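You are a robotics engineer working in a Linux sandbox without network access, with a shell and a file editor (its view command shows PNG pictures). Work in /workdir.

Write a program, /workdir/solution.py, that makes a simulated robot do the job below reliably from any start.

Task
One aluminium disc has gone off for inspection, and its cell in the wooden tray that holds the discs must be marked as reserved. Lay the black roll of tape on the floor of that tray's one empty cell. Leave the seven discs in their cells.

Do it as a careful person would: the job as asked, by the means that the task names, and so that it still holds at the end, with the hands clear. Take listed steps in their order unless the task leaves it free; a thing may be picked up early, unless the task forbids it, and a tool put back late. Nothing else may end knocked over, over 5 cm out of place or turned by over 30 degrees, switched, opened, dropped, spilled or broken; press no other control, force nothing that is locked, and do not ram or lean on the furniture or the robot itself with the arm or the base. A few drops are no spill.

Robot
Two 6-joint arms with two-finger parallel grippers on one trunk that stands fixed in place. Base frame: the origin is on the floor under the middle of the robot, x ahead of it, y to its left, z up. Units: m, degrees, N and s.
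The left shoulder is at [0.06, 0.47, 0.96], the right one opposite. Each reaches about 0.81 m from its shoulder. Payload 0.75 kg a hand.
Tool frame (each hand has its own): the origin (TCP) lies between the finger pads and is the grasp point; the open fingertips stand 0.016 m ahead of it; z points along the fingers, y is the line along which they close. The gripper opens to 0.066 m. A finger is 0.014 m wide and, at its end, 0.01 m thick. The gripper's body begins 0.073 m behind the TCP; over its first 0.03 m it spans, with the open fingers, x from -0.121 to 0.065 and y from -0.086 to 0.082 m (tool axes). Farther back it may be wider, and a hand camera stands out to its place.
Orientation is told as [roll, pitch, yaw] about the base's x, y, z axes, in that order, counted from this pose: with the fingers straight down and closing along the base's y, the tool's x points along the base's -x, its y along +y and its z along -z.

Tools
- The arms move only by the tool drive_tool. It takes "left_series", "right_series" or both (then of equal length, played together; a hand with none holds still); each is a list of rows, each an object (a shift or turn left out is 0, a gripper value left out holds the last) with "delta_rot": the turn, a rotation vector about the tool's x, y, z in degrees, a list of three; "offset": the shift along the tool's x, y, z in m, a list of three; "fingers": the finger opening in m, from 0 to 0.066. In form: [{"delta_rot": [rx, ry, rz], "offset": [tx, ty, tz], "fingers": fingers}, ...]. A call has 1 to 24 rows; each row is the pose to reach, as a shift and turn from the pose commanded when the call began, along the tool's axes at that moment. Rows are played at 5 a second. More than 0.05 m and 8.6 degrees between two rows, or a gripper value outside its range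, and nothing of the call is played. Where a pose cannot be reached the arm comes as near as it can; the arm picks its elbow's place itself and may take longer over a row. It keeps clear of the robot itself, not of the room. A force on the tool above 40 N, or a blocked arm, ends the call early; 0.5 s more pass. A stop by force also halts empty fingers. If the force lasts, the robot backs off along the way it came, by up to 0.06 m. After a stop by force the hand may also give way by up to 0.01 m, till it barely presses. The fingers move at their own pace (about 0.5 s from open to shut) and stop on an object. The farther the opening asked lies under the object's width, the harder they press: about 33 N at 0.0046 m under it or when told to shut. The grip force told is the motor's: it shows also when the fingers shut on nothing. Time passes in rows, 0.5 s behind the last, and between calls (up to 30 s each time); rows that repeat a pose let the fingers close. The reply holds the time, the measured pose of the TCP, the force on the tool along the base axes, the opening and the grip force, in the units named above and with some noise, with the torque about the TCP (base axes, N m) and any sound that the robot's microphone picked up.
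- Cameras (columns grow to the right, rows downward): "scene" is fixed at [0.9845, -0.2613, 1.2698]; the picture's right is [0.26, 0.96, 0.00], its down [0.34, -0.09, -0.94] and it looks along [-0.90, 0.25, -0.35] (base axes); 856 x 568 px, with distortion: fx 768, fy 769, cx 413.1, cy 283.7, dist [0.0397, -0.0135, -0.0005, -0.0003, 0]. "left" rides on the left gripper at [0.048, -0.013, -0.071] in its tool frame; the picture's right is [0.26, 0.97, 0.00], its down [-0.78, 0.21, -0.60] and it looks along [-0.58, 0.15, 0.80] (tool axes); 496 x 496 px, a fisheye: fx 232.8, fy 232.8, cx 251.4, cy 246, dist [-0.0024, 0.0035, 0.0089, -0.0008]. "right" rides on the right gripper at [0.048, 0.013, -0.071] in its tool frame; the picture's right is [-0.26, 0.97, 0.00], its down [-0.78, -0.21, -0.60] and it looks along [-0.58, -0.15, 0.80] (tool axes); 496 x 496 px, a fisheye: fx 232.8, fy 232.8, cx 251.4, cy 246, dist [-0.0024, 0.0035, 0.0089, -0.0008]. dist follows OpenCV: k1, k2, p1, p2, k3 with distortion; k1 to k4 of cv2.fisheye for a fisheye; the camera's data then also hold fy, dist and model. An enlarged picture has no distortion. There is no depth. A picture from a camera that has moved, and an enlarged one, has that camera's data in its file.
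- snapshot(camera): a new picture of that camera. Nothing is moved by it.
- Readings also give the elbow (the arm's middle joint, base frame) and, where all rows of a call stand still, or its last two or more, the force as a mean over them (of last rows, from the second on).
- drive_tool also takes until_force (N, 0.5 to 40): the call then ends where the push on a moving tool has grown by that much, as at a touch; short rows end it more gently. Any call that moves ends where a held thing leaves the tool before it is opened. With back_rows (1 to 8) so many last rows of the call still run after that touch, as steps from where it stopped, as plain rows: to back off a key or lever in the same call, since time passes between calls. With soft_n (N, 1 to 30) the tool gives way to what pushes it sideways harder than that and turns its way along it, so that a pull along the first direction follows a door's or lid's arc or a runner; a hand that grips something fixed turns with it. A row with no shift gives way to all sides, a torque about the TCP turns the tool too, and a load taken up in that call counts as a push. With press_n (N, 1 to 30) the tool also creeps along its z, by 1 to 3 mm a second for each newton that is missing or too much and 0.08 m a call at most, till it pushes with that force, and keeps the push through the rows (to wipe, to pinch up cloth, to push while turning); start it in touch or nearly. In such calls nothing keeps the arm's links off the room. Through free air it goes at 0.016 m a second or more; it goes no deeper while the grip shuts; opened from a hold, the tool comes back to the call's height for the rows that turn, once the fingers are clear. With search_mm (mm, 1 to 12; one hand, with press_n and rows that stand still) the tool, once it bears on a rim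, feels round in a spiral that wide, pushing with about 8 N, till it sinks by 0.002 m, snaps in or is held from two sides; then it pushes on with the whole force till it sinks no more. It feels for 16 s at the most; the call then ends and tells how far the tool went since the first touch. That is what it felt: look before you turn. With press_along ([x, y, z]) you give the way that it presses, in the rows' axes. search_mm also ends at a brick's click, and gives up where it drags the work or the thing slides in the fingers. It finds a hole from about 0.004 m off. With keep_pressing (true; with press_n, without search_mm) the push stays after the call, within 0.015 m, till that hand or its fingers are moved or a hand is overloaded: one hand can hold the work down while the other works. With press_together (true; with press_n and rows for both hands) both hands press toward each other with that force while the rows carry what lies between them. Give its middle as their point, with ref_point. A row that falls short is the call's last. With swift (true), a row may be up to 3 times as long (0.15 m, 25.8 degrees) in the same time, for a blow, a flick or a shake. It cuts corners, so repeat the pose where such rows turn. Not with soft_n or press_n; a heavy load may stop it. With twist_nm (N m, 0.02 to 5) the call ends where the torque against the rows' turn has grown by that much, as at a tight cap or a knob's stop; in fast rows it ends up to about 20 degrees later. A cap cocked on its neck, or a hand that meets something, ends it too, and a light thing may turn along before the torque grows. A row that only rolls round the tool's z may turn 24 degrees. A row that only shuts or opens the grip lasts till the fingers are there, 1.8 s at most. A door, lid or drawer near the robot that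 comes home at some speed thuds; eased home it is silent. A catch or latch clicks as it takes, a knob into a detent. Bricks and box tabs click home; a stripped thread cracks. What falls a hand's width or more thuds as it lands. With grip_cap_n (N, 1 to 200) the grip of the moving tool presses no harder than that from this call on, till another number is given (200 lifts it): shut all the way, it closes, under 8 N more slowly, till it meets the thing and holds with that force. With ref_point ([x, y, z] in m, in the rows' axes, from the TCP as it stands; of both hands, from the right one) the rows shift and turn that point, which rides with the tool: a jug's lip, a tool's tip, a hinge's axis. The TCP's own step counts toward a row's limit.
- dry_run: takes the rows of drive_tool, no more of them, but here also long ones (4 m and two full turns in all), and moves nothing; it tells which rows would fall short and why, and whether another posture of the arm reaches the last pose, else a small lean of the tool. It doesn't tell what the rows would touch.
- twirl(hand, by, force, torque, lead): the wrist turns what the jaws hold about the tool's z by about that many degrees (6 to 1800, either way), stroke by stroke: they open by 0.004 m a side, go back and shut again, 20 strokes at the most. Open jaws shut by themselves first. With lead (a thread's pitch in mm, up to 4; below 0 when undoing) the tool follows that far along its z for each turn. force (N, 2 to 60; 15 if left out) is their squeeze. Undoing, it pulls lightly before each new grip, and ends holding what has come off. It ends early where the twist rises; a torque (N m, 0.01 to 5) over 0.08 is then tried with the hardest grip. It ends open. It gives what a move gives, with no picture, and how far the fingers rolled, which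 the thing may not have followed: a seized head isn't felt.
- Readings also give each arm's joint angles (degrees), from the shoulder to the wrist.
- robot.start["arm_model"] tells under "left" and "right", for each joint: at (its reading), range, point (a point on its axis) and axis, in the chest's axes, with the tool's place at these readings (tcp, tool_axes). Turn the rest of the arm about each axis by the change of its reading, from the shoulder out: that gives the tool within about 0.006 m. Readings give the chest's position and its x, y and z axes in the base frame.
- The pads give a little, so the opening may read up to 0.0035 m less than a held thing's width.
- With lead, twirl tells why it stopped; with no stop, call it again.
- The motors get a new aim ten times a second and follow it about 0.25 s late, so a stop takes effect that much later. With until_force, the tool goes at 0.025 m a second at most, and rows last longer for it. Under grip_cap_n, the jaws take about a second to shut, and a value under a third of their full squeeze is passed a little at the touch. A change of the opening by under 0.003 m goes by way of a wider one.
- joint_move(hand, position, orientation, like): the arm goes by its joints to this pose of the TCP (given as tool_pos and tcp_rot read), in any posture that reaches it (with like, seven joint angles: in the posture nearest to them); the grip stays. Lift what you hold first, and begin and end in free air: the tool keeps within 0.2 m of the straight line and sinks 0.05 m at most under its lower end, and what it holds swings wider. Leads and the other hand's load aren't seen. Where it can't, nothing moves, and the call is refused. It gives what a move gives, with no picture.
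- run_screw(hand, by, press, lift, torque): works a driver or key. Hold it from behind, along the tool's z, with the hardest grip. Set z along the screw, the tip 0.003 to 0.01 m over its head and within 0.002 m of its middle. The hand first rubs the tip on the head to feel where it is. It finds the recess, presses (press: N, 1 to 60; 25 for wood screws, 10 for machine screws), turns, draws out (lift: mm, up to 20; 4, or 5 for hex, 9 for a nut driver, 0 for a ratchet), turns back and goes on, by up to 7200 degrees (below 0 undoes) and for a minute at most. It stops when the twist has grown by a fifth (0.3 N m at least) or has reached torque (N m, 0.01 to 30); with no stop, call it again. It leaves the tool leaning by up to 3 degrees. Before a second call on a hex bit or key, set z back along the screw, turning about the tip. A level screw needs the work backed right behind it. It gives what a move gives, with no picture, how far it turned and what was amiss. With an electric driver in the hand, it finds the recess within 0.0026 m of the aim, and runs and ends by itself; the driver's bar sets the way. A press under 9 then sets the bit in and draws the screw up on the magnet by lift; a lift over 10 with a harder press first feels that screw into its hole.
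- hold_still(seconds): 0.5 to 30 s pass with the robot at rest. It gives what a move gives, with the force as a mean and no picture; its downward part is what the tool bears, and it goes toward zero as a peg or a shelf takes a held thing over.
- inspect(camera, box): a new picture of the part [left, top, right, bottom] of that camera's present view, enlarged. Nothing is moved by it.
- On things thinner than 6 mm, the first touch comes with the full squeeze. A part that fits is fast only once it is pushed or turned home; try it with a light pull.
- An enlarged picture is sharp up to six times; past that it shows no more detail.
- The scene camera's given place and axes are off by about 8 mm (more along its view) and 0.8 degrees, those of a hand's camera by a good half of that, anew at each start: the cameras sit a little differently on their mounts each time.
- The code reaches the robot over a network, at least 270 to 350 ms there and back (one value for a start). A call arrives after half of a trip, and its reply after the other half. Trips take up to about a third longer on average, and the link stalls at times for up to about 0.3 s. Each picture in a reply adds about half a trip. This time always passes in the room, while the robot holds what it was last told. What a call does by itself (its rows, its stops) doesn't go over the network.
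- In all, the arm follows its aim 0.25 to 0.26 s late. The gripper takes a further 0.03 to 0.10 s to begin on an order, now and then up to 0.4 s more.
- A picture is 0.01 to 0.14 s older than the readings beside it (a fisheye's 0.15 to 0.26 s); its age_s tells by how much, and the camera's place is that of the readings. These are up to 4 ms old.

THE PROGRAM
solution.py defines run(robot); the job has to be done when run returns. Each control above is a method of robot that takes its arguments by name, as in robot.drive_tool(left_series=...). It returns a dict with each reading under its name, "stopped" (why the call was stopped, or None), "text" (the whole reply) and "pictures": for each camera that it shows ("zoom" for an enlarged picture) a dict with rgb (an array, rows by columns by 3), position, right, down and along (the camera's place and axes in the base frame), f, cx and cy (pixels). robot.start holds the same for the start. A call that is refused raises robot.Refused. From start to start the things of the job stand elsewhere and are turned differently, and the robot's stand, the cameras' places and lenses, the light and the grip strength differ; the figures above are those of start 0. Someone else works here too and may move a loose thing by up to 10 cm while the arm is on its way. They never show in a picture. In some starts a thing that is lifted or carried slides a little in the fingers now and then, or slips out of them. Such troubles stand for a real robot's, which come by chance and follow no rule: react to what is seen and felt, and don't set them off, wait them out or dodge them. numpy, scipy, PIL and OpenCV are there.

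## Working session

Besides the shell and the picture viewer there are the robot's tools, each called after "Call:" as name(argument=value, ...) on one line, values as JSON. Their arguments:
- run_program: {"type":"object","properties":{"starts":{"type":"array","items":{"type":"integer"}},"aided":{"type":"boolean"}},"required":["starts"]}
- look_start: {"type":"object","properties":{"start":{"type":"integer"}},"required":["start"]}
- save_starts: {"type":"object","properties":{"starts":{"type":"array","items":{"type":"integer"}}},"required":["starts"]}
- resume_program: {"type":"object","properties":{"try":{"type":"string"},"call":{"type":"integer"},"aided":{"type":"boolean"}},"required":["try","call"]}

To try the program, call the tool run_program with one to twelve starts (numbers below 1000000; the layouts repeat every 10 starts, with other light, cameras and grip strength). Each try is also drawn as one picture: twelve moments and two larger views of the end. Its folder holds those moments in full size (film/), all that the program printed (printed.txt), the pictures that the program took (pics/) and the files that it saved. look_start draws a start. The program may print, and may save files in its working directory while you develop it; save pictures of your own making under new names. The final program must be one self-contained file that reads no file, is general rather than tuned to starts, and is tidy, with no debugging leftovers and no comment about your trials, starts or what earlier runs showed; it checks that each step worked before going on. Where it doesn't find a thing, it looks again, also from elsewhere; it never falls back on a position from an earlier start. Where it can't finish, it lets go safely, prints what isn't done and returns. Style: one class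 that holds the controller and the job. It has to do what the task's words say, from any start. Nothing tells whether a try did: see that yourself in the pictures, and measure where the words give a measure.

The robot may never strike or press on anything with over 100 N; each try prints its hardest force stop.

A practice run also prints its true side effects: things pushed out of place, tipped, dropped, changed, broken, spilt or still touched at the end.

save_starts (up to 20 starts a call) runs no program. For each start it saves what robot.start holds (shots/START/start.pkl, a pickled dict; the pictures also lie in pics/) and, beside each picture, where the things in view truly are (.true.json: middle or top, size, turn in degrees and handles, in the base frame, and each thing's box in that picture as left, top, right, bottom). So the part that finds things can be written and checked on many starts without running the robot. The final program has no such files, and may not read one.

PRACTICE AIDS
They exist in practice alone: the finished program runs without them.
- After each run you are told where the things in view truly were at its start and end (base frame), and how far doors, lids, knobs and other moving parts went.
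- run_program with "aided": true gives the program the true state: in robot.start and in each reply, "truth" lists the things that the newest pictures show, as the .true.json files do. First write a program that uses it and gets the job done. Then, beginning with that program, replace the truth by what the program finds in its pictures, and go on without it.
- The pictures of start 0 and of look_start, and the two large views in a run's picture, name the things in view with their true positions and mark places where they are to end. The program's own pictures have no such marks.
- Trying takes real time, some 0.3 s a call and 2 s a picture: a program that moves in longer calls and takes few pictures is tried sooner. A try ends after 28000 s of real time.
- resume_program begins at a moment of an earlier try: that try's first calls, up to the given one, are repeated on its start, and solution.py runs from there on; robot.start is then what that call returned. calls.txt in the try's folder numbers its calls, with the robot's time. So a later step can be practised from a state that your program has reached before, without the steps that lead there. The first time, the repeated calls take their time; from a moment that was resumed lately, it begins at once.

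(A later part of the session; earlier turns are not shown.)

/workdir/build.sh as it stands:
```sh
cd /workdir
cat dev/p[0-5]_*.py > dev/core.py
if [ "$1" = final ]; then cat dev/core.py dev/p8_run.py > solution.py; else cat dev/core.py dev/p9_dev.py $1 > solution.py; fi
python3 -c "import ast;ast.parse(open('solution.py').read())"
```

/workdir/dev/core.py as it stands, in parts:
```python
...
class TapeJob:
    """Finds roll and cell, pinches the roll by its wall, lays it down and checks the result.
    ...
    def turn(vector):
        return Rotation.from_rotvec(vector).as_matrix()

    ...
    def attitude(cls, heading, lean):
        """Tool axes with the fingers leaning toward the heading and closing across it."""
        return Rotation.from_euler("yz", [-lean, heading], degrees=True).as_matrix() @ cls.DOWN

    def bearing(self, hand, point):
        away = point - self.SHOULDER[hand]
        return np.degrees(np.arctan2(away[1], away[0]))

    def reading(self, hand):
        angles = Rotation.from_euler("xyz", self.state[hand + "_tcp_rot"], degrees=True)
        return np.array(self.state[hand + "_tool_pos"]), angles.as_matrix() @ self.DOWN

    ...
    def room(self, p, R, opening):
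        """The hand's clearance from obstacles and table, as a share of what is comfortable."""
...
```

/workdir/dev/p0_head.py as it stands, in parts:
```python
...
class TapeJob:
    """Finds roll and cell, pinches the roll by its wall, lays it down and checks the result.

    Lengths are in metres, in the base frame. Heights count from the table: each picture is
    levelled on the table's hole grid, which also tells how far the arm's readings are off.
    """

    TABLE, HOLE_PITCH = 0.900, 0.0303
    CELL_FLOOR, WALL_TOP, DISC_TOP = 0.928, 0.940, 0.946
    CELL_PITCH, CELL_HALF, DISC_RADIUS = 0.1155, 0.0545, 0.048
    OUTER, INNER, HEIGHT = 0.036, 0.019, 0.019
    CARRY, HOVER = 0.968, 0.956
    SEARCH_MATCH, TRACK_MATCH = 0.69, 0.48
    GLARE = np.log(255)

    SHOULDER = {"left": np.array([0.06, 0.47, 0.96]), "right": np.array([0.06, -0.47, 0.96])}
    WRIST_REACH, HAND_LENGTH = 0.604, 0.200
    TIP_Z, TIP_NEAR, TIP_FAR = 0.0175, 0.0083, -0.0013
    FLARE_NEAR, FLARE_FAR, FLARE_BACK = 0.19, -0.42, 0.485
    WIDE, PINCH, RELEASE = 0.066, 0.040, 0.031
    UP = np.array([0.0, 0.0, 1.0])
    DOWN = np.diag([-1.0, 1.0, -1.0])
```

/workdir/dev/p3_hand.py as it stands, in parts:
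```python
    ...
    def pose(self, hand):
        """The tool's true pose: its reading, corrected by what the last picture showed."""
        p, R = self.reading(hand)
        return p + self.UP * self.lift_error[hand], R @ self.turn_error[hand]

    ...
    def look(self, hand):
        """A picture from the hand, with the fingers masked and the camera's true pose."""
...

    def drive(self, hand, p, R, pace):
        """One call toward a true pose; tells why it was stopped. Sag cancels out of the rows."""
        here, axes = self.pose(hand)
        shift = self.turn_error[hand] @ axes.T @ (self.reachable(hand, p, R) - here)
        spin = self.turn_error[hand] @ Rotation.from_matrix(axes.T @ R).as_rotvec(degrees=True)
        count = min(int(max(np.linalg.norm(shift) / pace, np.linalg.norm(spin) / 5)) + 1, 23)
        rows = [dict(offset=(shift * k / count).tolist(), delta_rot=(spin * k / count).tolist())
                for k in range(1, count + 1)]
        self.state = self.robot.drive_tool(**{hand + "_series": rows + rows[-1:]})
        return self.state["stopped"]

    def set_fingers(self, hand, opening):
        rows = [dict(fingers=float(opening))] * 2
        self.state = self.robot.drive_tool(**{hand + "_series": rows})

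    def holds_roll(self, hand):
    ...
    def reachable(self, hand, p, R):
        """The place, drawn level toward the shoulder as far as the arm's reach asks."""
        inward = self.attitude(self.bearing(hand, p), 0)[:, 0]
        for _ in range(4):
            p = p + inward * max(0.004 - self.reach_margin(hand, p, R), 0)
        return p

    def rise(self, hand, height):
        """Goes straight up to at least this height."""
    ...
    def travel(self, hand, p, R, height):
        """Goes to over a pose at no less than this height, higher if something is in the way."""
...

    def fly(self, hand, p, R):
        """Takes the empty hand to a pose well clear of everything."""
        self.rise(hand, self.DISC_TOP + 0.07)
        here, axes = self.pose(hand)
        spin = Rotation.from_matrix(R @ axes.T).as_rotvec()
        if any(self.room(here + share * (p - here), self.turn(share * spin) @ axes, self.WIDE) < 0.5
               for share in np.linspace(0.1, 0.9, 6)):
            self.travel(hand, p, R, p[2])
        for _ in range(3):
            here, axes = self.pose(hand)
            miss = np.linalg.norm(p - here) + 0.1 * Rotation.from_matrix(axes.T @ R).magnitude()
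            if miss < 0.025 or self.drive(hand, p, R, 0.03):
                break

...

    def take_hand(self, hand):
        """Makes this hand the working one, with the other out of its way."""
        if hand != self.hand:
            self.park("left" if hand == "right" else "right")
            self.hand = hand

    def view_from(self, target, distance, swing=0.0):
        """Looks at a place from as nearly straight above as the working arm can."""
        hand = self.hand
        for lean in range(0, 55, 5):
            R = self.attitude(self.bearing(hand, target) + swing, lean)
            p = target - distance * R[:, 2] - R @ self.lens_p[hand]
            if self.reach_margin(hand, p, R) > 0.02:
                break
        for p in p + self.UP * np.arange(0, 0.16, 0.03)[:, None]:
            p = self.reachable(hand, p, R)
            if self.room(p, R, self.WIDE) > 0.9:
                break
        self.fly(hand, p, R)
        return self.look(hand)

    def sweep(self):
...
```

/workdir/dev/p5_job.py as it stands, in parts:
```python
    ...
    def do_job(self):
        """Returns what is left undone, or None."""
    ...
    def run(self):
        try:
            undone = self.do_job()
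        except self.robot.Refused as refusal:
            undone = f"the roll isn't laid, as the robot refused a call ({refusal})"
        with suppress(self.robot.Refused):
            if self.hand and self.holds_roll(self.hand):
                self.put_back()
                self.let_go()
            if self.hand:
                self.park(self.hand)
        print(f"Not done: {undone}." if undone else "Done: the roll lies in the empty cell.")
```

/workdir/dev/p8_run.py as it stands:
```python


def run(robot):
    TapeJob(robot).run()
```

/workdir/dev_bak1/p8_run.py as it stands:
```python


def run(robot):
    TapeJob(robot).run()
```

```bash
cd /workdir; cat > dev/x_stuck.py <<'EOF'

def run(robot):
    J = TapeJob.__new__(TapeJob); hand = 'right'
    s = robot.hold_still(seconds=0.5)
    print(s['right_joint angles'], s['right_elbow'], s['right_tool_pos'], s['right_tcp_rot'])
    rest = np.array([0.28, -0.37, 1.2]); R = J.attitude(J.bearing(hand, rest), 0)
    rpy = Rotation.from_matrix(R @ J.DOWN).as_euler('xyz', degrees=True)
    for kw in (dict(position=rest.tolist(), orientation=rpy.tolist(), like=[20, 0, 0, 80, 0, 100, 0]),):
        try:
            s = robot.joint_move(hand=hand, **kw); print(s['text'][:1200]); print(s['right_joint angles'], s['right_elbow'])
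        except robot.Refused as e: print('REFUSED', e)
EOF
sh build.sh dev/x_stuck.py; sed -n 1,200p runs/013_start12/log.txt | cut -c1-170 | grep -n '#5[5-9]\|#6[0-9]\|#7[0-9]'
```

```text
67:  drive #55 r 97.4 by [ 0.  0. -5.] err [0.2 0.6 2.1] 0.4 F [13.1, 11.5, 3.1] w 0.019 mg 30 
68:  drive #56 r 98.9 by [ 0.  0. -5.] err [0.2 0.  1.6] 0.2 F [11.4, 10.5, 2.9] w 0.019 mg 31 
69:  drive #57 r 100.1 by [ 0.  0. -3.] err [-0.3 -0.2  0.8] 0.1 F [12.1, 9.9, 4.8] w 0.019 mg 31 
71:  drive #60 r 105.9 by [ 30. -18.   5.] err [-1.5  1.2  5.1] 0.6 F [-24.9, -18.1, -3.8] w 0.031 mg 20 
72:  drive #61 r 107.6 by [ 0.  0. 46.] err [ 0.9 -0.4 -0.9] 0.2 F [-25.5, -20.0, -6.7] w 0.031 mg 8 
73:  drive #63 r 111.4 by [ 0.  0. 22.] err [-2.1 -2.8 -2.2] 0.1 F [-20.2, -15.2, -6.5] w 0.0658 mg 5 
74:  drive #64 r 112.6 by [  94. -111.   90.] err [-86.8 102.4 -79.5] 85.3 F [-6.8, -4.0, 0.5] w 0.0658 mg -1 
75:  drive #65 r 113.9 by [  87. -102.   79.] err [-82.5  94.2 -76.8] 80.7 F [-5.7, -3.0, 1.0] w 0.0658 mg -2 
76:  drive #66 r 114.9 by [ 82. -94.  77.] err [-79.8  90.1 -76.2] 77.9 F [-2.1, -1.6, 2.1] w 0.0658 mg -2 
77:LOOK v05 #67 right True tool [ 0.394 -0.065  1.034] E [ 0.5  1.1 -1.8] dz -0.0 lens [ 0.8  4.4 -6.6] 0.7 TAPE [0.371, -0.012, 0.935] 90
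79:  drive #68 r 117.5 by [ 88. -90.  70.] err [-85.   83.9 -69.1] 90.5 F [0.3, 2.0, 3.2] w 0.0658 mg -2 
80:  drive #69 r 118.7 by [ 85. -84.  69.] err [-80.1  78.8 -73. ] 85.7 F [-1.0, 0.3, -4.3] w 0.0658 mg -2 
81:  drive #70 r 120.0 by [ 80. -79.  73.] err [-74.8  71.  -74.3] 78.9 F [3.4, 2.6, -2.3] w 0.0658 mg -2 
82:LOOK v06 #71 right True tool [ 0.406 -0.084  1.029] E [-0.1  1.4 -2. ] dz -1.6 lens [ 0.8  4.4 -6.6] 0.72 TAPE [0.371, -0.012, 0.935] 90
84:  drive #72 r 124.7 by [ 60. -68.  76.] err [-9.8 -3.2  0.3] 16.7 F [2.6, 1.1, -7.3] w 0.0658 mg 0 
85:  drive #73 r 126.5 by [10.  3. -0.] err [-10.2  -3.5   0.9] 16.6 F [1.6, 0.0, -8.1] w 0.0658 mg 0 
86:  drive #74 r 128.3 by [10.  4. -1.] err [-10.3  -3.1   1.9] 16.5 F [1.4, -0.6, -7.5] w 0.0658 mg 0 
87:LOOK v07 #75 right True tool [ 0.455 -0.156  1.105] E [-0.3  0.4 -2.4] dz -2.6 lens [ 0.8  4.4 -6.6] 0.72 TAPE [0.371, -0.012, 0.935] 90
89:  drive #76 r 132.0 by [18.  0. -1.] err [-23.1 -17.3  44.4] 12.8 F [-7.9, -4.8, -15.8] w 0.0658 mg 0 
90:  drive #77 r 133.9 by [ 23.  17. -44.] err [67.8 51.5 83.4] 24.6 F [-2.0, -0.8, 4.0] w 0.0658 mg 1 
91:  drive #78 r 136.6 by [-68. -52. -83.] err [100.1  72.6  46.8] 29.4 F [-11.3, -8.8, -14.3] w 0.0658 mg 0 stopped in row 6 (right hand): the arm was blocked; the commande
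92:LOOK v08 #79 right True tool [ 0.573 -0.084  1.153] E [-1.3  0.8 -1.6] dz 0.9 lens [ 0.8  4.4 -6.6] 0.72 TAPE [0.371, -0.012, 0.935] 90
```

Call:
resume_program(try="013_start12", call=79, aided=true)

```text
start 12: the program ran to its end; ended at 138 s after 2 calls; force stops 0; side effects: none; picture: runs/015_start12/film.png
truly, at the start (base frame, m): insulating tape roll middle [0.355, -0.003, 0.909], turned -44.0 degrees; disc tray cell 1 top [0.475, -0.134, 0.928], turned -45.0 degrees; plywood disc middle [0.515, 0.12, 0.912], turned -45.0 degrees; aluminium disc middle [0.559, -0.218, 0.937], turned -45.0 degrees; aluminium disc middle [0.556, -0.053, 0.937], turned -5.0 degrees; aluminium disc middle [0.638, 0.028, 0.937], turned 35.0 degrees; plywood box middle [0.625, 0.222, 0.975], turned -45.0 degrees; aluminium disc middle [0.64, -0.136, 0.937], turned -5.0 degrees; disc tray middle [0.639, -0.054, 0.92], turned -45.0 degrees
truly, at the end (base frame, m): insulating tape roll middle [0.37, -0.012, 0.935], turned -123.0 degrees; disc tray cell 1 top [0.475, -0.134, 0.928], turned -45.0 degrees; aluminium disc middle [0.559, -0.218, 0.937], turned -45.0 degrees; plywood box middle [0.625, 0.222, 0.975], turned -45.0 degrees
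[31.2, 49.3, 0.0, 1.5, 18.4, 82.5, -18.6] [0.2894, -0.3342, 1.1085] [0.5728, -0.0859, 1.1715] [0.2, -49.8, 55.2]
time_s: 138.0
left_tool_pos: [0.2796, 0.3714, 1.2003]
left_tcp_rot: [-0.8, -0.1, -24.3]
left_contact_force: [-0.4, -0.8, 0.7]
left_wrist_torque: [0.0, 0.0, 0.03]
left_grip_width: 0.0658
left_finger_force: 0.1
left_joint angles: [23.5, -16.3, 0.0, 79.5, 0.9, 116.9, -0.5]
left_elbow: [0.0366, 0.4803, 1.2669]
right_tool_pos: [0.2865, -0.3661, 1.1949]
right_tcp_rot: [0.0, 0.9, 24.7]
right_contact_force: [10.6, 5.8, 9.9]
right_wrist_torque: [0.25, -0.35, 0.06]
right_grip_width: 0.0658
right_finger_force: 0.0
right_joint angles: [24.6, -14.7, 0.0, 79.1, 0.0, 116.5, -0.1]
right_elbow: [0.0438, -0.4774, 1.2661]
chest position: [0.0001, -0.0, 0.96]
chest axes: [[1.0, 0.0, 0.0], [0.0, 1.0, 0.0], [0.0, 0.0, 1.0]]
stops so far: 1
[24.6, -14.7, 0.0, 79.1, 0.0, 116.5, -0.1] [0.0438, -0.4774, 1.2661]
```

```bash
cd /workdir; cat > dev/x_stuck.py <<'EOF'

def run(robot):
    J = TapeJob.__new__(TapeJob); hand = 'right'
    def show(t):
        s = J.state; print(t, s['time_s'], s['right_joint angles'], s['right_elbow'], s['right_tool_pos'], s['right_tcp_rot'], s['stopped'])
    J.state = robot.hold_still(seconds=0.5); show('still')
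    p, R = J.reading(hand)
    inward = J.SHOULDER[hand] - (p - .2 * R[:, 2]); inward /= np.linalg.norm(inward)
    J.state = robot.drive_tool(right_series=[dict(offset=(R.T @ inward * d).tolist()) for d in (.01, .02, .03, .03)]); show('inward')
    print(J.state['text'][:300])
    p, R = J.reading(hand)
    like = list(J.state['right_joint angles']); like[3] = 40
    J.state = robot.joint_move(hand=hand, position=(p + .03 * inward + [0, 0, .02]).tolist(), orientation=J.state['right_tcp_rot'], like=like); show('joint')
EOF
sh build.sh dev/x_stuck.py
```

```text
(no output)
```

Call:
resume_program(try="013_start12", call=79, aided=true)

```text
start 12: the program ran to its end; ended at 138 s after 3 calls; force stops 0; side effects: none; picture: runs/016_start12/film.png
truly, at the start (base frame, m): insulating tape roll middle [0.355, -0.003, 0.909], turned -44.0 degrees; disc tray cell 1 top [0.475, -0.134, 0.928], turned -45.0 degrees; plywood disc middle [0.515, 0.12, 0.912], turned -45.0 degrees; aluminium disc middle [0.559, -0.218, 0.937], turned -45.0 degrees; aluminium disc middle [0.556, -0.053, 0.937], turned -5.0 degrees; aluminium disc middle [0.638, 0.028, 0.937], turned 35.0 degrees; plywood box middle [0.625, 0.222, 0.975], turned -45.0 degrees; aluminium disc middle [0.64, -0.136, 0.937], turned -5.0 degrees; disc tray middle [0.639, -0.054, 0.92], turned -45.0 degrees
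truly, at the end (base frame, m): insulating tape roll middle [0.37, -0.012, 0.935], turned -123.0 degrees; disc tray cell 1 top [0.475, -0.134, 0.928], turned -45.0 degrees; aluminium disc middle [0.556, -0.053, 0.937], turned -5.0 degrees; aluminium disc middle [0.64, -0.136, 0.937], turned -5.0 degrees; aluminium disc middle [0.559, -0.218, 0.937], turned -45.0 degrees; disc tray middle [0.639, -0.054, 0.92], turned -45.0 degrees; aluminium disc middle [0.638, 0.028, 0.937], turned 35.0 degrees; aluminium disc middle [0.721, -0.055, 0.937], turned 35.0 degrees; plywood disc middle [0.515, 0.12, 0.912], turned -45.0 degrees; aluminium disc middle [0.719, 0.11, 0.937], turned 75.0 degrees; aluminium disc middle [0.803, 0.026, 0.937], turned 75.0 degrees; narrow sorting tray middle [0.802, -0.216, 0.927], turned -45.0 degrees; plywood box middle [0.625, 0.222, 0.975], turned -45.0 degrees
still 135.4 [31.2, 49.3, 0.0, 1.5, 18.4, 82.5, -18.6] [0.2894, -0.3342, 1.1085] [0.5728, -0.0859, 1.1715] [0.2, -49.8, 55.2] None
inward 136.4 [31.2, 49.3, 0.0, 1.5, 18.4, 82.5, -18.6] [0.2894, -0.3342, 1.1085] [0.5728, -0.0858, 1.1713] [0.2, -49.8, 55.2] None
time_s: 136.4
left_tool_pos: [0.2796, 0.3714, 1.2003]
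left_tcp_rot: [-0.8, -0.1, -24.3]
left_contact_force: [-0.4, -0.8, 0.7]
left_wrist_torque: [0.0, 0.0, 0.03]
left_grip_width: 0.0658
left_finger_force: 0.1
left_joint angles: [23.5, -16.3, 0.0, 79.5, 0.9, 116.9, -0.5]
left_elbow: [0.0366, 0.4803, 
joint 138.2 [31.2, 49.1, 0.0, 1.9, 18.1, 86.5, -18.1] [0.2881, -0.3323, 1.1119] [0.5646, -0.0913, 1.1606] [1.7, -45.7, 54.5] None
```

Call:
resume_program(try="013_start12", call=67, aided=true)

```text
start 12: the program ran to its end; ended at 118 s after 3 calls; force stops 0; side effects: none; picture: runs/017_start12/film.png
truly, at the start (base frame, m): insulating tape roll middle [0.355, -0.003, 0.909], turned -44.0 degrees; disc tray cell 1 top [0.475, -0.134, 0.928], turned -45.0 degrees; plywood disc middle [0.515, 0.12, 0.912], turned -45.0 degrees; aluminium disc middle [0.559, -0.218, 0.937], turned -45.0 degrees; aluminium disc middle [0.556, -0.053, 0.937], turned -5.0 degrees; aluminium disc middle [0.638, 0.028, 0.937], turned 35.0 degrees; plywood box middle [0.625, 0.222, 0.975], turned -45.0 degrees; aluminium disc middle [0.64, -0.136, 0.937], turned -5.0 degrees; disc tray middle [0.639, -0.054, 0.92], turned -45.0 degrees
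truly, at the end (base frame, m): insulating tape roll middle [0.37, -0.012, 0.935], turned -123.0 degrees; disc tray cell 1 top [0.475, -0.134, 0.928], turned -45.0 degrees; aluminium disc middle [0.556, -0.053, 0.937], turned -5.0 degrees; aluminium disc middle [0.559, -0.218, 0.937], turned -45.0 degrees; plywood disc middle [0.515, 0.12, 0.912], turned -45.0 degrees; aluminium disc middle [0.64, -0.136, 0.937], turned -5.0 degrees; disc tray middle [0.639, -0.054, 0.92], turned -45.0 degrees; aluminium disc middle [0.638, 0.028, 0.937], turned 35.0 degrees; aluminium disc middle [0.721, -0.055, 0.937], turned 35.0 degrees; plywood box middle [0.625, 0.222, 0.975], turned -45.0 degrees; aluminium disc middle [0.719, 0.11, 0.937], turned 75.0 degrees
still 114.5 [38.6, 55.3, 0.0, 12.0, 38.0, 121.7, 74.2] [0.279, -0.2952, 1.0819] [0.3948, -0.0684, 1.0338] [7.1, 34.1, -15.5] None
inward 116.2 [38.6, 39.6, 0.0, 47.3, 33.1, 107.2, 62.6] [0.2455, -0.322, 1.1522] [0.3748, -0.0847, 1.0067] [5.4, 35.0, -16.2] None
time_s: 116.2
left_tool_pos: [0.2796, 0.3715, 1.2004]
left_tcp_rot: [-0.8, 0.0, -24.3]
left_contact_force: [0.8, -1.0, 0.6]
left_wrist_torque: [-0.01, -0.01, 0.0]
left_grip_width: 0.0658
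left_finger_force: 0.0
left_joint angles: [23.5, -16.3, 0.0, 79.5, 0.9, 116.9, -0.5]
left_elbow: [0.0339, 0.4784,
joint 117.5 [38.7, 34.9, 0.0, 58.6, 32.4, 104.0, 60.5] [0.2326, -0.3325, 1.1716] [0.3556, -0.1008, 0.9934] [2.4, 36.5, -18.0] None
```

```bash
cd /workdir; python3 - <<'EOF'
import re
f='dev/p3_hand.py'; s=open(f).read()
a=s.index('    def drive(self'); b=s.index('    def set_fingers')
s=s[:a]+'''    def drive(self, hand, p, R, pace):
        """One call toward a true pose; tells why it was stopped. Sag cancels out of the rows."""
        here, axes = self.pose(hand)
        shift = self.reachable(hand, p, R) - here
        spin = Rotation.from_matrix(axes.T @ R).as_rotvec()
        count = int(max(np.linalg.norm(shift) / pace, np.degrees(np.linalg.norm(spin)) / 5)) + 1
        rows = []
        for share in np.arange(1, min(count, 23) + 1) / count:
            place = self.reachable(hand, here + share * shift, axes @ self.turn(share * spin))
            rows.append(dict(offset=(self.turn_error[hand] @ axes.T @ (place - here)).tolist(),
                             delta_rot=np.degrees(self.turn_error[hand] @ spin * share).tolist()))
        self.state = self.robot.drive_tool(**{hand + "_series": rows + rows[-1:]})
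        return self.state["stopped"]

'''+s[b:]
a=s.index('    def fly(self'); b=s.index('    def take_hand')
s=s[:a]+'''    def miss(self, hand, p, R):
        """How far the tool is from a pose, with its turn reckoned at 0.1 m."""
        here, axes = self.pose(hand)
        return np.linalg.norm(p - here) + 0.1 * Rotation.from_matrix(axes.T @ R).magnitude()

    def fly(self, hand, p, R):
        """Takes the empty hand to a pose well clear of everything; False if it stays far off."""
        self.rise(hand, self.DISC_TOP + 0.07)
        here, axes = self.pose(hand)
        spin = Rotation.from_matrix(R @ axes.T).as_rotvec()
        if any(self.room(here + share * (p - here), self.turn(share * spin) @ axes, self.WIDE) < 0.5
               for share in np.linspace(0.1, 0.9, 6)):
            self.travel(hand, p, R, p[2])
        for _ in range(3):
            if self.miss(hand, p, R) < 0.025 or self.drive(hand, p, R, 0.03):
                break
        return self.miss(hand, p, R) < 0.06

    def park(self, hand):
        """Takes an arm up and back to its own side; by its joints if rows don't get it there."""
        rest = np.array([0.28, np.sign(self.SHOULDER[hand][1]) * 0.37, self.TABLE + 0.30])
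        heading = float(self.bearing(hand, rest))
        if not any(self.fly(hand, rest, self.attitude(heading, 0)) for _ in range(2)):
            self.state = self.robot.joint_move(hand=hand, position=rest.tolist(),
                                               orientation=[0, 0, heading], like=self.REST_JOINTS)
            if self.miss(hand, rest, self.attitude(heading, 0)) > 0.06:
                raise RuntimeError(f"the {hand} arm is held up")

'''+s[b:]
s=s.replace('''        self.fly(hand, p, R)
        return self.look(hand)
''','''        if not self.fly(hand, p, R):
            self.park(hand)
            self.fly(hand, p, R)
        return self.look(hand)
''')
open(f,'w').write(s)
f='dev/p0_head.py'; s=open(f).read()
s=s.replace('''    WRIST_REACH, HAND_LENGTH = 0.604, 0.200
''','''    WRIST_REACH, HAND_LENGTH = 0.604, 0.200
    REST_JOINTS = [24, -15, 0, 80, 0, 116, 0]
''')
open(f,'w').write(s)
f='dev/p5_job.py'; s=open(f).read()
s=s.replace('''        try:
            undone = self.do_job()
        except self.robot.Refused as refusal:
            undone = f"the roll isn't laid, as the robot refused a call ({refusal})"
        with suppress(self.robot.Refused):
''','''        troubles = (self.robot.Refused, RuntimeError)
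        try:
            undone = self.do_job()
        except troubles as trouble:
            undone = f"the roll of tape isn't laid in the empty cell ({trouble})"
        with suppress(*troubles):
''')
open(f,'w').write(s)
EOF
sh build.sh; cd dev; cat t_scene.py | head -40; cd ..; (OMP_NUM_THREADS=1 timeout 500 python3 dev/t_scene.py 0 20 > o1 2>&1 &); (OMP_NUM_THREADS=1 timeout 500 python3 dev/t_scene.py 20 40 > o2 2>&1 ); sleep 5; cat o1 o2 | cut -c1-160
```

```text
from lib import *
from multiprocessing import Pool
TapeJob.SEARCH_MATCH=.5
def one(s):
    r=pickle.load(open(f'shots/{s}/start.pkl','rb')); T=json.load(open(f'shots/{s}/pics/000_scene.true.json'))['things']
    tape=[t for t in T if 'tape' in t['name']][0]['centre']; cell=[t for t in T if 'cell' in t['name']][0]
    v=J.make_view(r['pictures']['scene'])
    c=J.find_cell(v,[.55,0],.7)
    if c is None: return (s,'no cell')
    g=J.fit_hole_grid(v,c['p'])
    if g and g['count']>=20: v['R']=g['tilt']@v['R']; v['p'][2]=.9+g['height']; c=J.find_cell(v,[.55,0],.7)
    J.cell=c
    ro=J.find_roll(v,c['p'],.4)
    return (s,'holes',g and g['count'],((c['p']-cell['top'])[:2]*1000).round(0),round(c['score'],2),'roll',ro and (((ro['p']-tape)*1000).round(0),round(ro['score'],2),ro['level'],round(J.evidence(v,ro),2)))
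with Pool(2) as P:
    for o in P.imap(one,range(int(sys.argv[1]),int(sys.argv[2]))): print(*o)
0 holes 28 [-5.  2.] 1.0 roll (array([-7.,  3.,  0.]), 0.73, True, 0.89)
1 holes 44 [ 2. -9.] 1.0 roll None
2 holes 34 [ 1. -5.] 1.0 roll (array([ 1., -4.,  0.]), 0.8, True, 1.0)
3 holes 60 [4. 3.] 1.0 roll (array([3., 4., 0.]), 0.76, True, 0.9)
4 holes 69 [ 7. -6.] 1.0 roll (array([ 4., -5.,  0.]), 0.74, True, 0.94)
5 holes 79 [15. -7.] 1.0 roll (array([14., -6.,  0.]), 0.83, True, 1.03)
6 holes 104 [-1. -1.] 1.0 roll None
7 holes 42 [-1. -4.] 1.0 roll (array([-1., -3.,  0.]), 0.87, True, 1.07)
8 holes 63 [-1. -2.] 1.0 roll (array([-1., -1.,  0.]), 0.74, True, 0.94)
9 holes 53 [5. 8.] 1.0 roll (array([ 1., 12.,  0.]), 0.73, True, 0.86)
10 holes 31 [ -3. -13.] 1.0 roll None
11 holes 49 [-3. -1.] 1.0 roll None
12 holes 32 [12.  4.] 1.0 roll (array([9., 5., 0.]), 0.81, True, 1.01)
13 holes 65 [ -1. -11.] 1.0 roll (array([-2., -9.,  0.]), 0.86, True, 0.96)
14 holes 59 [-11.  10.] 1.0 roll (array([-12.,  13.,   0.]), 0.89, True, 1.09)
15 holes 71 [10. -2.] 1.0 roll (array([ 8., -1.,  0.]), 0.9, True, 1.1)
16 holes 81 [ -5. -10.] 1.0 roll (array([-6., -8.,  0.]), 0.83, True, 0.97)
17 holes 36 [10. -1.] 1.0 roll None
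18 holes 60 [-5. -7.] 1.0 roll (array([-6., -7.,  0.]), 0.72, True, 0.92)
19 holes 50 [-13.  -1.] 1.0 roll (array([-18.,   1.,   0.]), 0.84, True, 0.98)
20 holes 40 [15. -5.] 1.0 roll (array([14., -3.,  0.]), 0.85, True, 1.05)
21 holes 34 [  7. -11.] 1.0 roll (array([  2., -14.,  -3.]), 0.72, False, 0.92)
22 holes 20 [4. 3.] 1.0 roll None
23 holes 67 [ 6. -0.] 1.0 roll (array([5., 3., 0.]), 0.82, True, 1.01)
24 holes 82 [8. 7.] 1.0 roll (array([8., 8., 0.]), 0.8, True, 1.0)
25 holes 71 [ 1. 12.] 1.0 roll (array([ 1., 13.,  0.]), 0.83, True, 1.03)
26 holes 64 [  2. -12.] 1.0 roll (array([  0., -12.,   0.]), 0.63, True, 0.83)
27 holes 54 [-5. -0.] 1.0 roll (array([-2.,  2.,  1.]), 0.72, False, 0.89)
28 holes 73 [ 13. -16.] 1.0 roll (array([ 12., -16.,   0.]), 0.71, True, 0.91)
29 holes 74 [ 2. 11.] 1.0 roll (array([-0., 16.,  0.]), 0.85, True, 1.0)
30 holes 69 [-14. -24.] 1.0 roll (array([-11., -21.,   0.]), 0.87, True, 1.07)
31 holes 54 [  1. -26.] 1.0 roll (array([ -1., -28.,   0.]), 0.83, True, 1.03)
32 holes 31 [ -0. -20.] 1.0 roll (array([ -3., -20.,   0.]), 0.68, True, 0.79)
33 holes 67 [-15.  -2.] 1.0 roll (array([-16.,   0.,   0.]), 0.84, True, 1.02)
34 holes 80 [ 9. -7.] 1.0 roll (array([ 8., -5.,  0.]), 0.69, True, 0.88)
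35 holes 83 [  4. -11.] 1.0 roll (array([  1., -10.,   0.]), 0.81, True, 1.01)
36 holes 67 [ -0. -20.] 1.0 roll (array([ -1., -16.,   0.]), 0.85, True, 1.02)
37 holes 50 [-5. -0.] 1.0 roll (array([-6.,  2.,  0.]), 0.74, True, 0.94)
38 holes 89 [-26.  -5.] 1.0 roll None
39 holes 57 [10. -3.] 1.0 roll None
```

Call:
run_program(starts=[40,41,42,43,44,45,46,47,48,49], aided=true)

```text
start 40: the program ran to its end; ended at 156 s after 88 calls; force stops 0; side effects: none; picture: runs/018_start40/film.png
truly, at the start (base frame, m): insulating tape roll middle [0.355, -0.042, 0.909], turned 111.0 degrees; disc tray cell 1 top [0.471, -0.139, 0.928], turned -45.0 degrees; plywood disc middle [0.511, 0.115, 0.912], turned -45.0 degrees; aluminium disc middle [0.552, -0.057, 0.937], turned -5.0 degrees; aluminium disc middle [0.554, -0.222, 0.937], turned -45.0 degrees; aluminium disc middle [0.634, 0.024, 0.937], turned 35.0 degrees; plywood box middle [0.621, 0.218, 0.975], turned -45.0 degrees; disc tray middle [0.635, -0.058, 0.92], turned -45.0 degrees; aluminium disc middle [0.636, -0.141, 0.937], turned -5.0 degrees
truly, at the end (base frame, m): insulating tape roll middle [0.472, -0.141, 0.937], turned 61.0 degrees; disc tray cell 1 top [0.471, -0.139, 0.928], turned -45.0 degrees; aluminium disc middle [0.554, -0.222, 0.937], turned -45.0 degrees; plywood box middle [0.621, 0.218, 0.975], turned -45.0 degrees
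PLAN ('right', 'sc', 0.96, 'lean', -0.0, 'side', 1.0, 'swing | PICK False 0.04 | PLAN ('right', 'sc', 0.97, 'lean', -0.0, 'side', 1.0, 'swing | PICK True 0.0176 | LAY True 0.0174 | Done: the roll lies in the empty cell.

start 41: the program ran to its end; ended at 181 s after 110 calls; force stops 0; side effects: none; picture: runs/018_start41/film.png
truly, at the start (base frame, m): insulating tape roll middle [0.399, 0.071, 0.909], turned -53.0 degrees; disc tray cell 1 top [0.555, -0.054, 0.928], turned -45.0 degrees; plywood disc middle [0.595, 0.199, 0.912], turned -45.0 degrees; aluminium disc middle [0.636, 0.027, 0.937], turned -5.0 degrees; aluminium disc middle [0.639, -0.138, 0.937], turned -45.0 degrees
truly, at the end (base frame, m): insulating tape roll middle [0.553, -0.053, 0.937], turned -103.0 degrees; disc tray cell 1 top [0.555, -0.054, 0.928], turned -45.0 degrees
PLAN ('right', 'sc', 0.83, 'lean', 35.0, 'side', 1.0, 'swing | PICK False 0.0402 | PLAN ('right', 'sc', 0.84, 'lean', 35.0, 'side', 1.0, 'swing | PICK True 0.0188 | LAY True 0.0185 | Done: the roll lies in the empty cell.

start 42: the program ran to its end; ended at 125 s after 75 calls; force stops 0; side effects: none; picture: runs/018_start42/film.png
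truly, at the start (base frame, m): insulating tape roll middle [0.355, -0.003, 0.909], turned -44.0 degrees; disc tray cell 1 top [0.475, -0.134, 0.928], turned -45.0 degrees; aluminium disc middle [0.559, -0.218, 0.937], turned -45.0 degrees; plywood disc middle [0.515, 0.12, 0.912], turned -45.0 degrees; aluminium disc middle [0.556, -0.053, 0.937], turned -5.0 degrees; aluminium disc middle [0.64, -0.136, 0.937], turned -5.0 degrees; aluminium disc middle [0.638, 0.028, 0.937], turned 35.0 degrees; disc tray middle [0.639, -0.054, 0.92], turned -45.0 degrees; plywood box middle [0.625, 0.222, 0.975], turned -45.0 degrees; aluminium disc middle [0.721, -0.055, 0.937], turned 35.0 degrees
truly, at the end (base frame, m): insulating tape roll middle [0.477, -0.138, 0.937], turned -17.0 degrees; disc tray cell 1 top [0.475, -0.134, 0.928], turned -45.0 degrees; aluminium disc middle [0.559, -0.218, 0.937], turned -45.0 degrees; plywood box middle [0.625, 0.222, 0.975], turned -45.0 degrees
PLAN ('right', 'sc', 0.93, 'lean', 10.0, 'side', -1.0, 'swin | PICK True 0.0176 | LAY True 0.0175 | Done: the roll lies in the empty cell.

start 43: the program ran to its end; ended at 217 s after 131 calls; force stops 0; side effects: none; picture: runs/018_start43/film.png
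truly, at the start (base frame, m): insulating tape roll middle [0.383, -0.001, 0.909], turned -102.0 degrees; disc tray cell 1 top [0.516, -0.093, 0.928], turned -45.0 degrees; plywood disc middle [0.556, 0.161, 0.912], turned -45.0 degrees; aluminium disc middle [0.6, -0.177, 0.937], turned -45.0 degrees; aluminium disc middle [0.598, -0.012, 0.937], turned -5.0 degrees; aluminium disc middle [0.679, 0.069, 0.937], turned 35.0 degrees
truly, at the end (base frame, m): insulating tape roll middle [0.512, -0.096, 0.937], turned -79.0 degrees; disc tray cell 1 top [0.516, -0.093, 0.928], turned -45.0 degrees
PLAN ('right', 'sc', 0.9, 'lean', 15.0, 'side', 1.0, 'swing' | PICK False 0.0398 | PLAN ('right', 'sc', 0.81, 'lean', 35.0, 'side', -1.0, 'swin | PICK True 0.0189 | LAY False 0.0 | PLAN ('right', 'sc', 0.61, 'lean', 45.0, 'side', -1.0, 'swin | PICK True 0.0192 | LAY True 0.0191 | Done: the roll lies in the empty cell.

start 44: the program ran to its end; ended at 181 s after 97 calls; force stops 0; side effects: none; picture: runs/018_start44/film.png
truly, at the start (base frame, m): insulating tape roll middle [0.482, 0.055, 0.909], turned 98.0 degrees; disc tray cell 1 top [0.544, -0.066, 0.928], turned -45.0 degrees; plywood disc middle [0.584, 0.188, 0.912], turned -45.0 degrees; aluminium disc middle [0.627, -0.149, 0.937], turned -45.0 degrees; aluminium disc middle [0.625, 0.016, 0.937], turned -5.0 degrees
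truly, at the end (base frame, m): insulating tape roll middle [0.544, -0.065, 0.937], turned 83.0 degrees; disc tray cell 1 top [0.544, -0.066, 0.928], turned -45.0 degrees
PLAN ('right', 'sc', 0.67, 'lean', 40.0, 'side', 1.0, 'swing | PICK False 0.0399 | PLAN ('left', 'sc', 0.46, 'lean', 45.0, 'side', 1.0, 'swing' | PLAN ('left', 'sc', 0.49, 'lean', 45.0, 'side', 1.0, 'swing' | PICK True 0.0197 | LAY True 0.0192 | Done: the roll lies in the empty cell.

start 45: the program ran to its end; ended at 132 s after 76 calls; force stops 0; side effects: none; picture: runs/018_start45/film.png
truly, at the start (base frame, m): insulating tape roll middle [0.546, 0.13, 0.909], turned 1.0 degrees; disc tray cell 1 top [0.606, -0.004, 0.928], turned -45.0 degrees; aluminium disc middle [0.689, -0.087, 0.937], turned -45.0 degrees
truly, at the end (base frame, m): insulating tape roll middle [0.601, -0.006, 0.937], turned -3.0 degrees; disc tray cell 1 top [0.606, -0.004, 0.928], turned -45.0 degrees
PLAN ('left', 'sc', 0.49, 'lean', 50.0, 'side', -1.0, 'swing | PICK True 0.0199 | LAY True 0.0191 | Done: the roll lies in the empty cell.

start 46: the program ran to its end; ended at 117 s after 72 calls; force stops 0; side effects: none; picture: runs/018_start46/film.png
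truly, at the start (base frame, m): insulating tape roll middle [0.477, -0.218, 0.909], turned 128.0 degrees; disc tray cell 1 top [0.566, -0.114, 0.928], turned -45.0 degrees; aluminium disc middle [0.65, -0.197, 0.937], turned -45.0 degrees; plywood disc middle [0.607, 0.14, 0.912], turned -45.0 degrees; aluminium disc middle [0.648, -0.033, 0.937], turned -5.0 degrees; aluminium disc middle [0.731, -0.116, 0.937], turned -5.0 degrees
truly, at the end (base frame, m): insulating tape roll middle [0.563, -0.116, 0.937], turned 118.0 degrees; disc tray cell 1 top [0.566, -0.114, 0.928], turned -45.0 degrees
PLAN ('right', 'sc', 0.86, 'lean', 30.0, 'side', 1.0, 'swing | PICK True 0.0189 | LAY True 0.0186 | Done: the roll lies in the empty cell.

start 47: the program ran to its end; ended at 120 s after 71 calls; force stops 0; side effects: none; picture: runs/018_start47/film.png
truly, at the start (base frame, m): insulating tape roll middle [0.426, -0.005, 0.909], turned -45.0 degrees; disc tray cell 1 top [0.559, -0.121, 0.928], turned -45.0 degrees; plywood disc middle [0.6, 0.133, 0.912], turned -45.0 degrees; aluminium disc middle [0.643, -0.204, 0.937], turned -45.0 degrees; aluminium disc middle [0.641, -0.04, 0.937], turned -5.0 degrees
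truly, at the end (base frame, m): insulating tape roll middle [0.56, -0.125, 0.937], turned -94.0 degrees; disc tray cell 1 top [0.559, -0.121, 0.928], turned -45.0 degrees
PLAN ('right', 'sc', 0.89, 'lean', 20.0, 'side', 1.0, 'swing | PICK True 0.0187 | LAY True 0.0186 | Done: the roll lies in the empty cell.

start 48: the program ran to its end; ended at 157 s after 88 calls; force stops 0; side effects: none; picture: runs/018_start48/film.png
truly, at the start (base frame, m): insulating tape roll middle [0.269, -0.055, 0.909], turned 54.0 degrees; disc tray cell 1 top [0.518, -0.092, 0.928], turned -45.0 degrees; aluminium disc middle [0.601, -0.175, 0.937], turned -45.0 degrees; plywood disc middle [0.558, 0.162, 0.912], turned -45.0 degrees; aluminium disc middle [0.599, -0.011, 0.937], turned -5.0 degrees; aluminium disc middle [0.682, -0.094, 0.937], turned -5.0 degrees; aluminium disc middle [0.68, 0.071, 0.937], turned 35.0 degrees; disc tray middle [0.682, -0.011, 0.92], turned -45.0 degrees
truly, at the end (base frame, m): insulating tape roll middle [0.518, -0.093, 0.937], turned 79.0 degrees; disc tray cell 1 top [0.518, -0.092, 0.928], turned -45.0 degrees; aluminium disc middle [0.601, -0.175, 0.937], turned -45.0 degrees
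PLAN ('right', 'sc', 0.89, 'lean', 20.0, 'side', -1.0, 'swin | PICK True 0.0188 | LAY True 0.0184 | Done: the roll lies in the empty cell.

start 49: the program ran to its end; ended at 109 s after 69 calls; force stops 0; side effects: none; picture: runs/018_start49/film.png
truly, at the start (base frame, m): insulating tape roll middle [0.327, 0.239, 0.909], turned -58.0 degrees; disc tray cell 1 top [0.481, 0.253, 0.928], turned 0.0 degrees; plywood disc middle [0.33, 0.461, 0.912], turned 0.0 degrees; plywood box middle [0.335, 0.611, 0.975], turned 0.0 degrees; aluminium disc middle [0.481, 0.483, 0.937], turned 80.0 degrees; aluminium disc middle [0.481, 0.368, 0.937], turned 40.0 degrees; aluminium disc middle [0.481, 0.598, 0.937], turned 120.0 degrees; disc tray middle [0.54, 0.426, 0.92], turned 0.0 degrees; aluminium disc middle [0.599, 0.483, 0.937], turned 80.0 degrees; aluminium disc middle [0.599, 0.368, 0.937], turned 40.0 degrees; aluminium disc middle [0.599, 0.598, 0.937], turned 120.0 degrees; aluminium disc middle [0.599, 0.253, 0.937], turned 0.0 degrees
truly, at the end (base frame, m): insulating tape roll middle [0.485, 0.253, 0.937], turned -56.0 degrees; disc tray cell 1 top [0.481, 0.253, 0.928], turned 0.0 degrees; plywood disc middle [0.33, 0.461, 0.912], turned 0.0 degrees; aluminium disc middle [0.481, 0.368, 0.937], turned 40.0 degrees; plywood box middle [0.335, 0.611, 0.975], turned 0.0 degrees; aluminium disc middle [0.481, 0.483, 0.937], turned 80.0 degrees; disc tray middle [0.54, 0.426, 0.92], turned 0.0 degrees; aluminium disc middle [0.599, 0.368, 0.937], turned 40.0 degrees; aluminium disc middle [0.599, 0.483, 0.937], turned 80.0 degrees; aluminium disc middle [0.599, 0.253, 0.937], turned 0.0 degrees
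PLAN ('left', 'sc', 0.98, 'lean', -0.0, 'side', -1.0, 'swing | PICK True 0.0166 | LAY True 0.0165 | Done: the roll lies in the empty cell.
```

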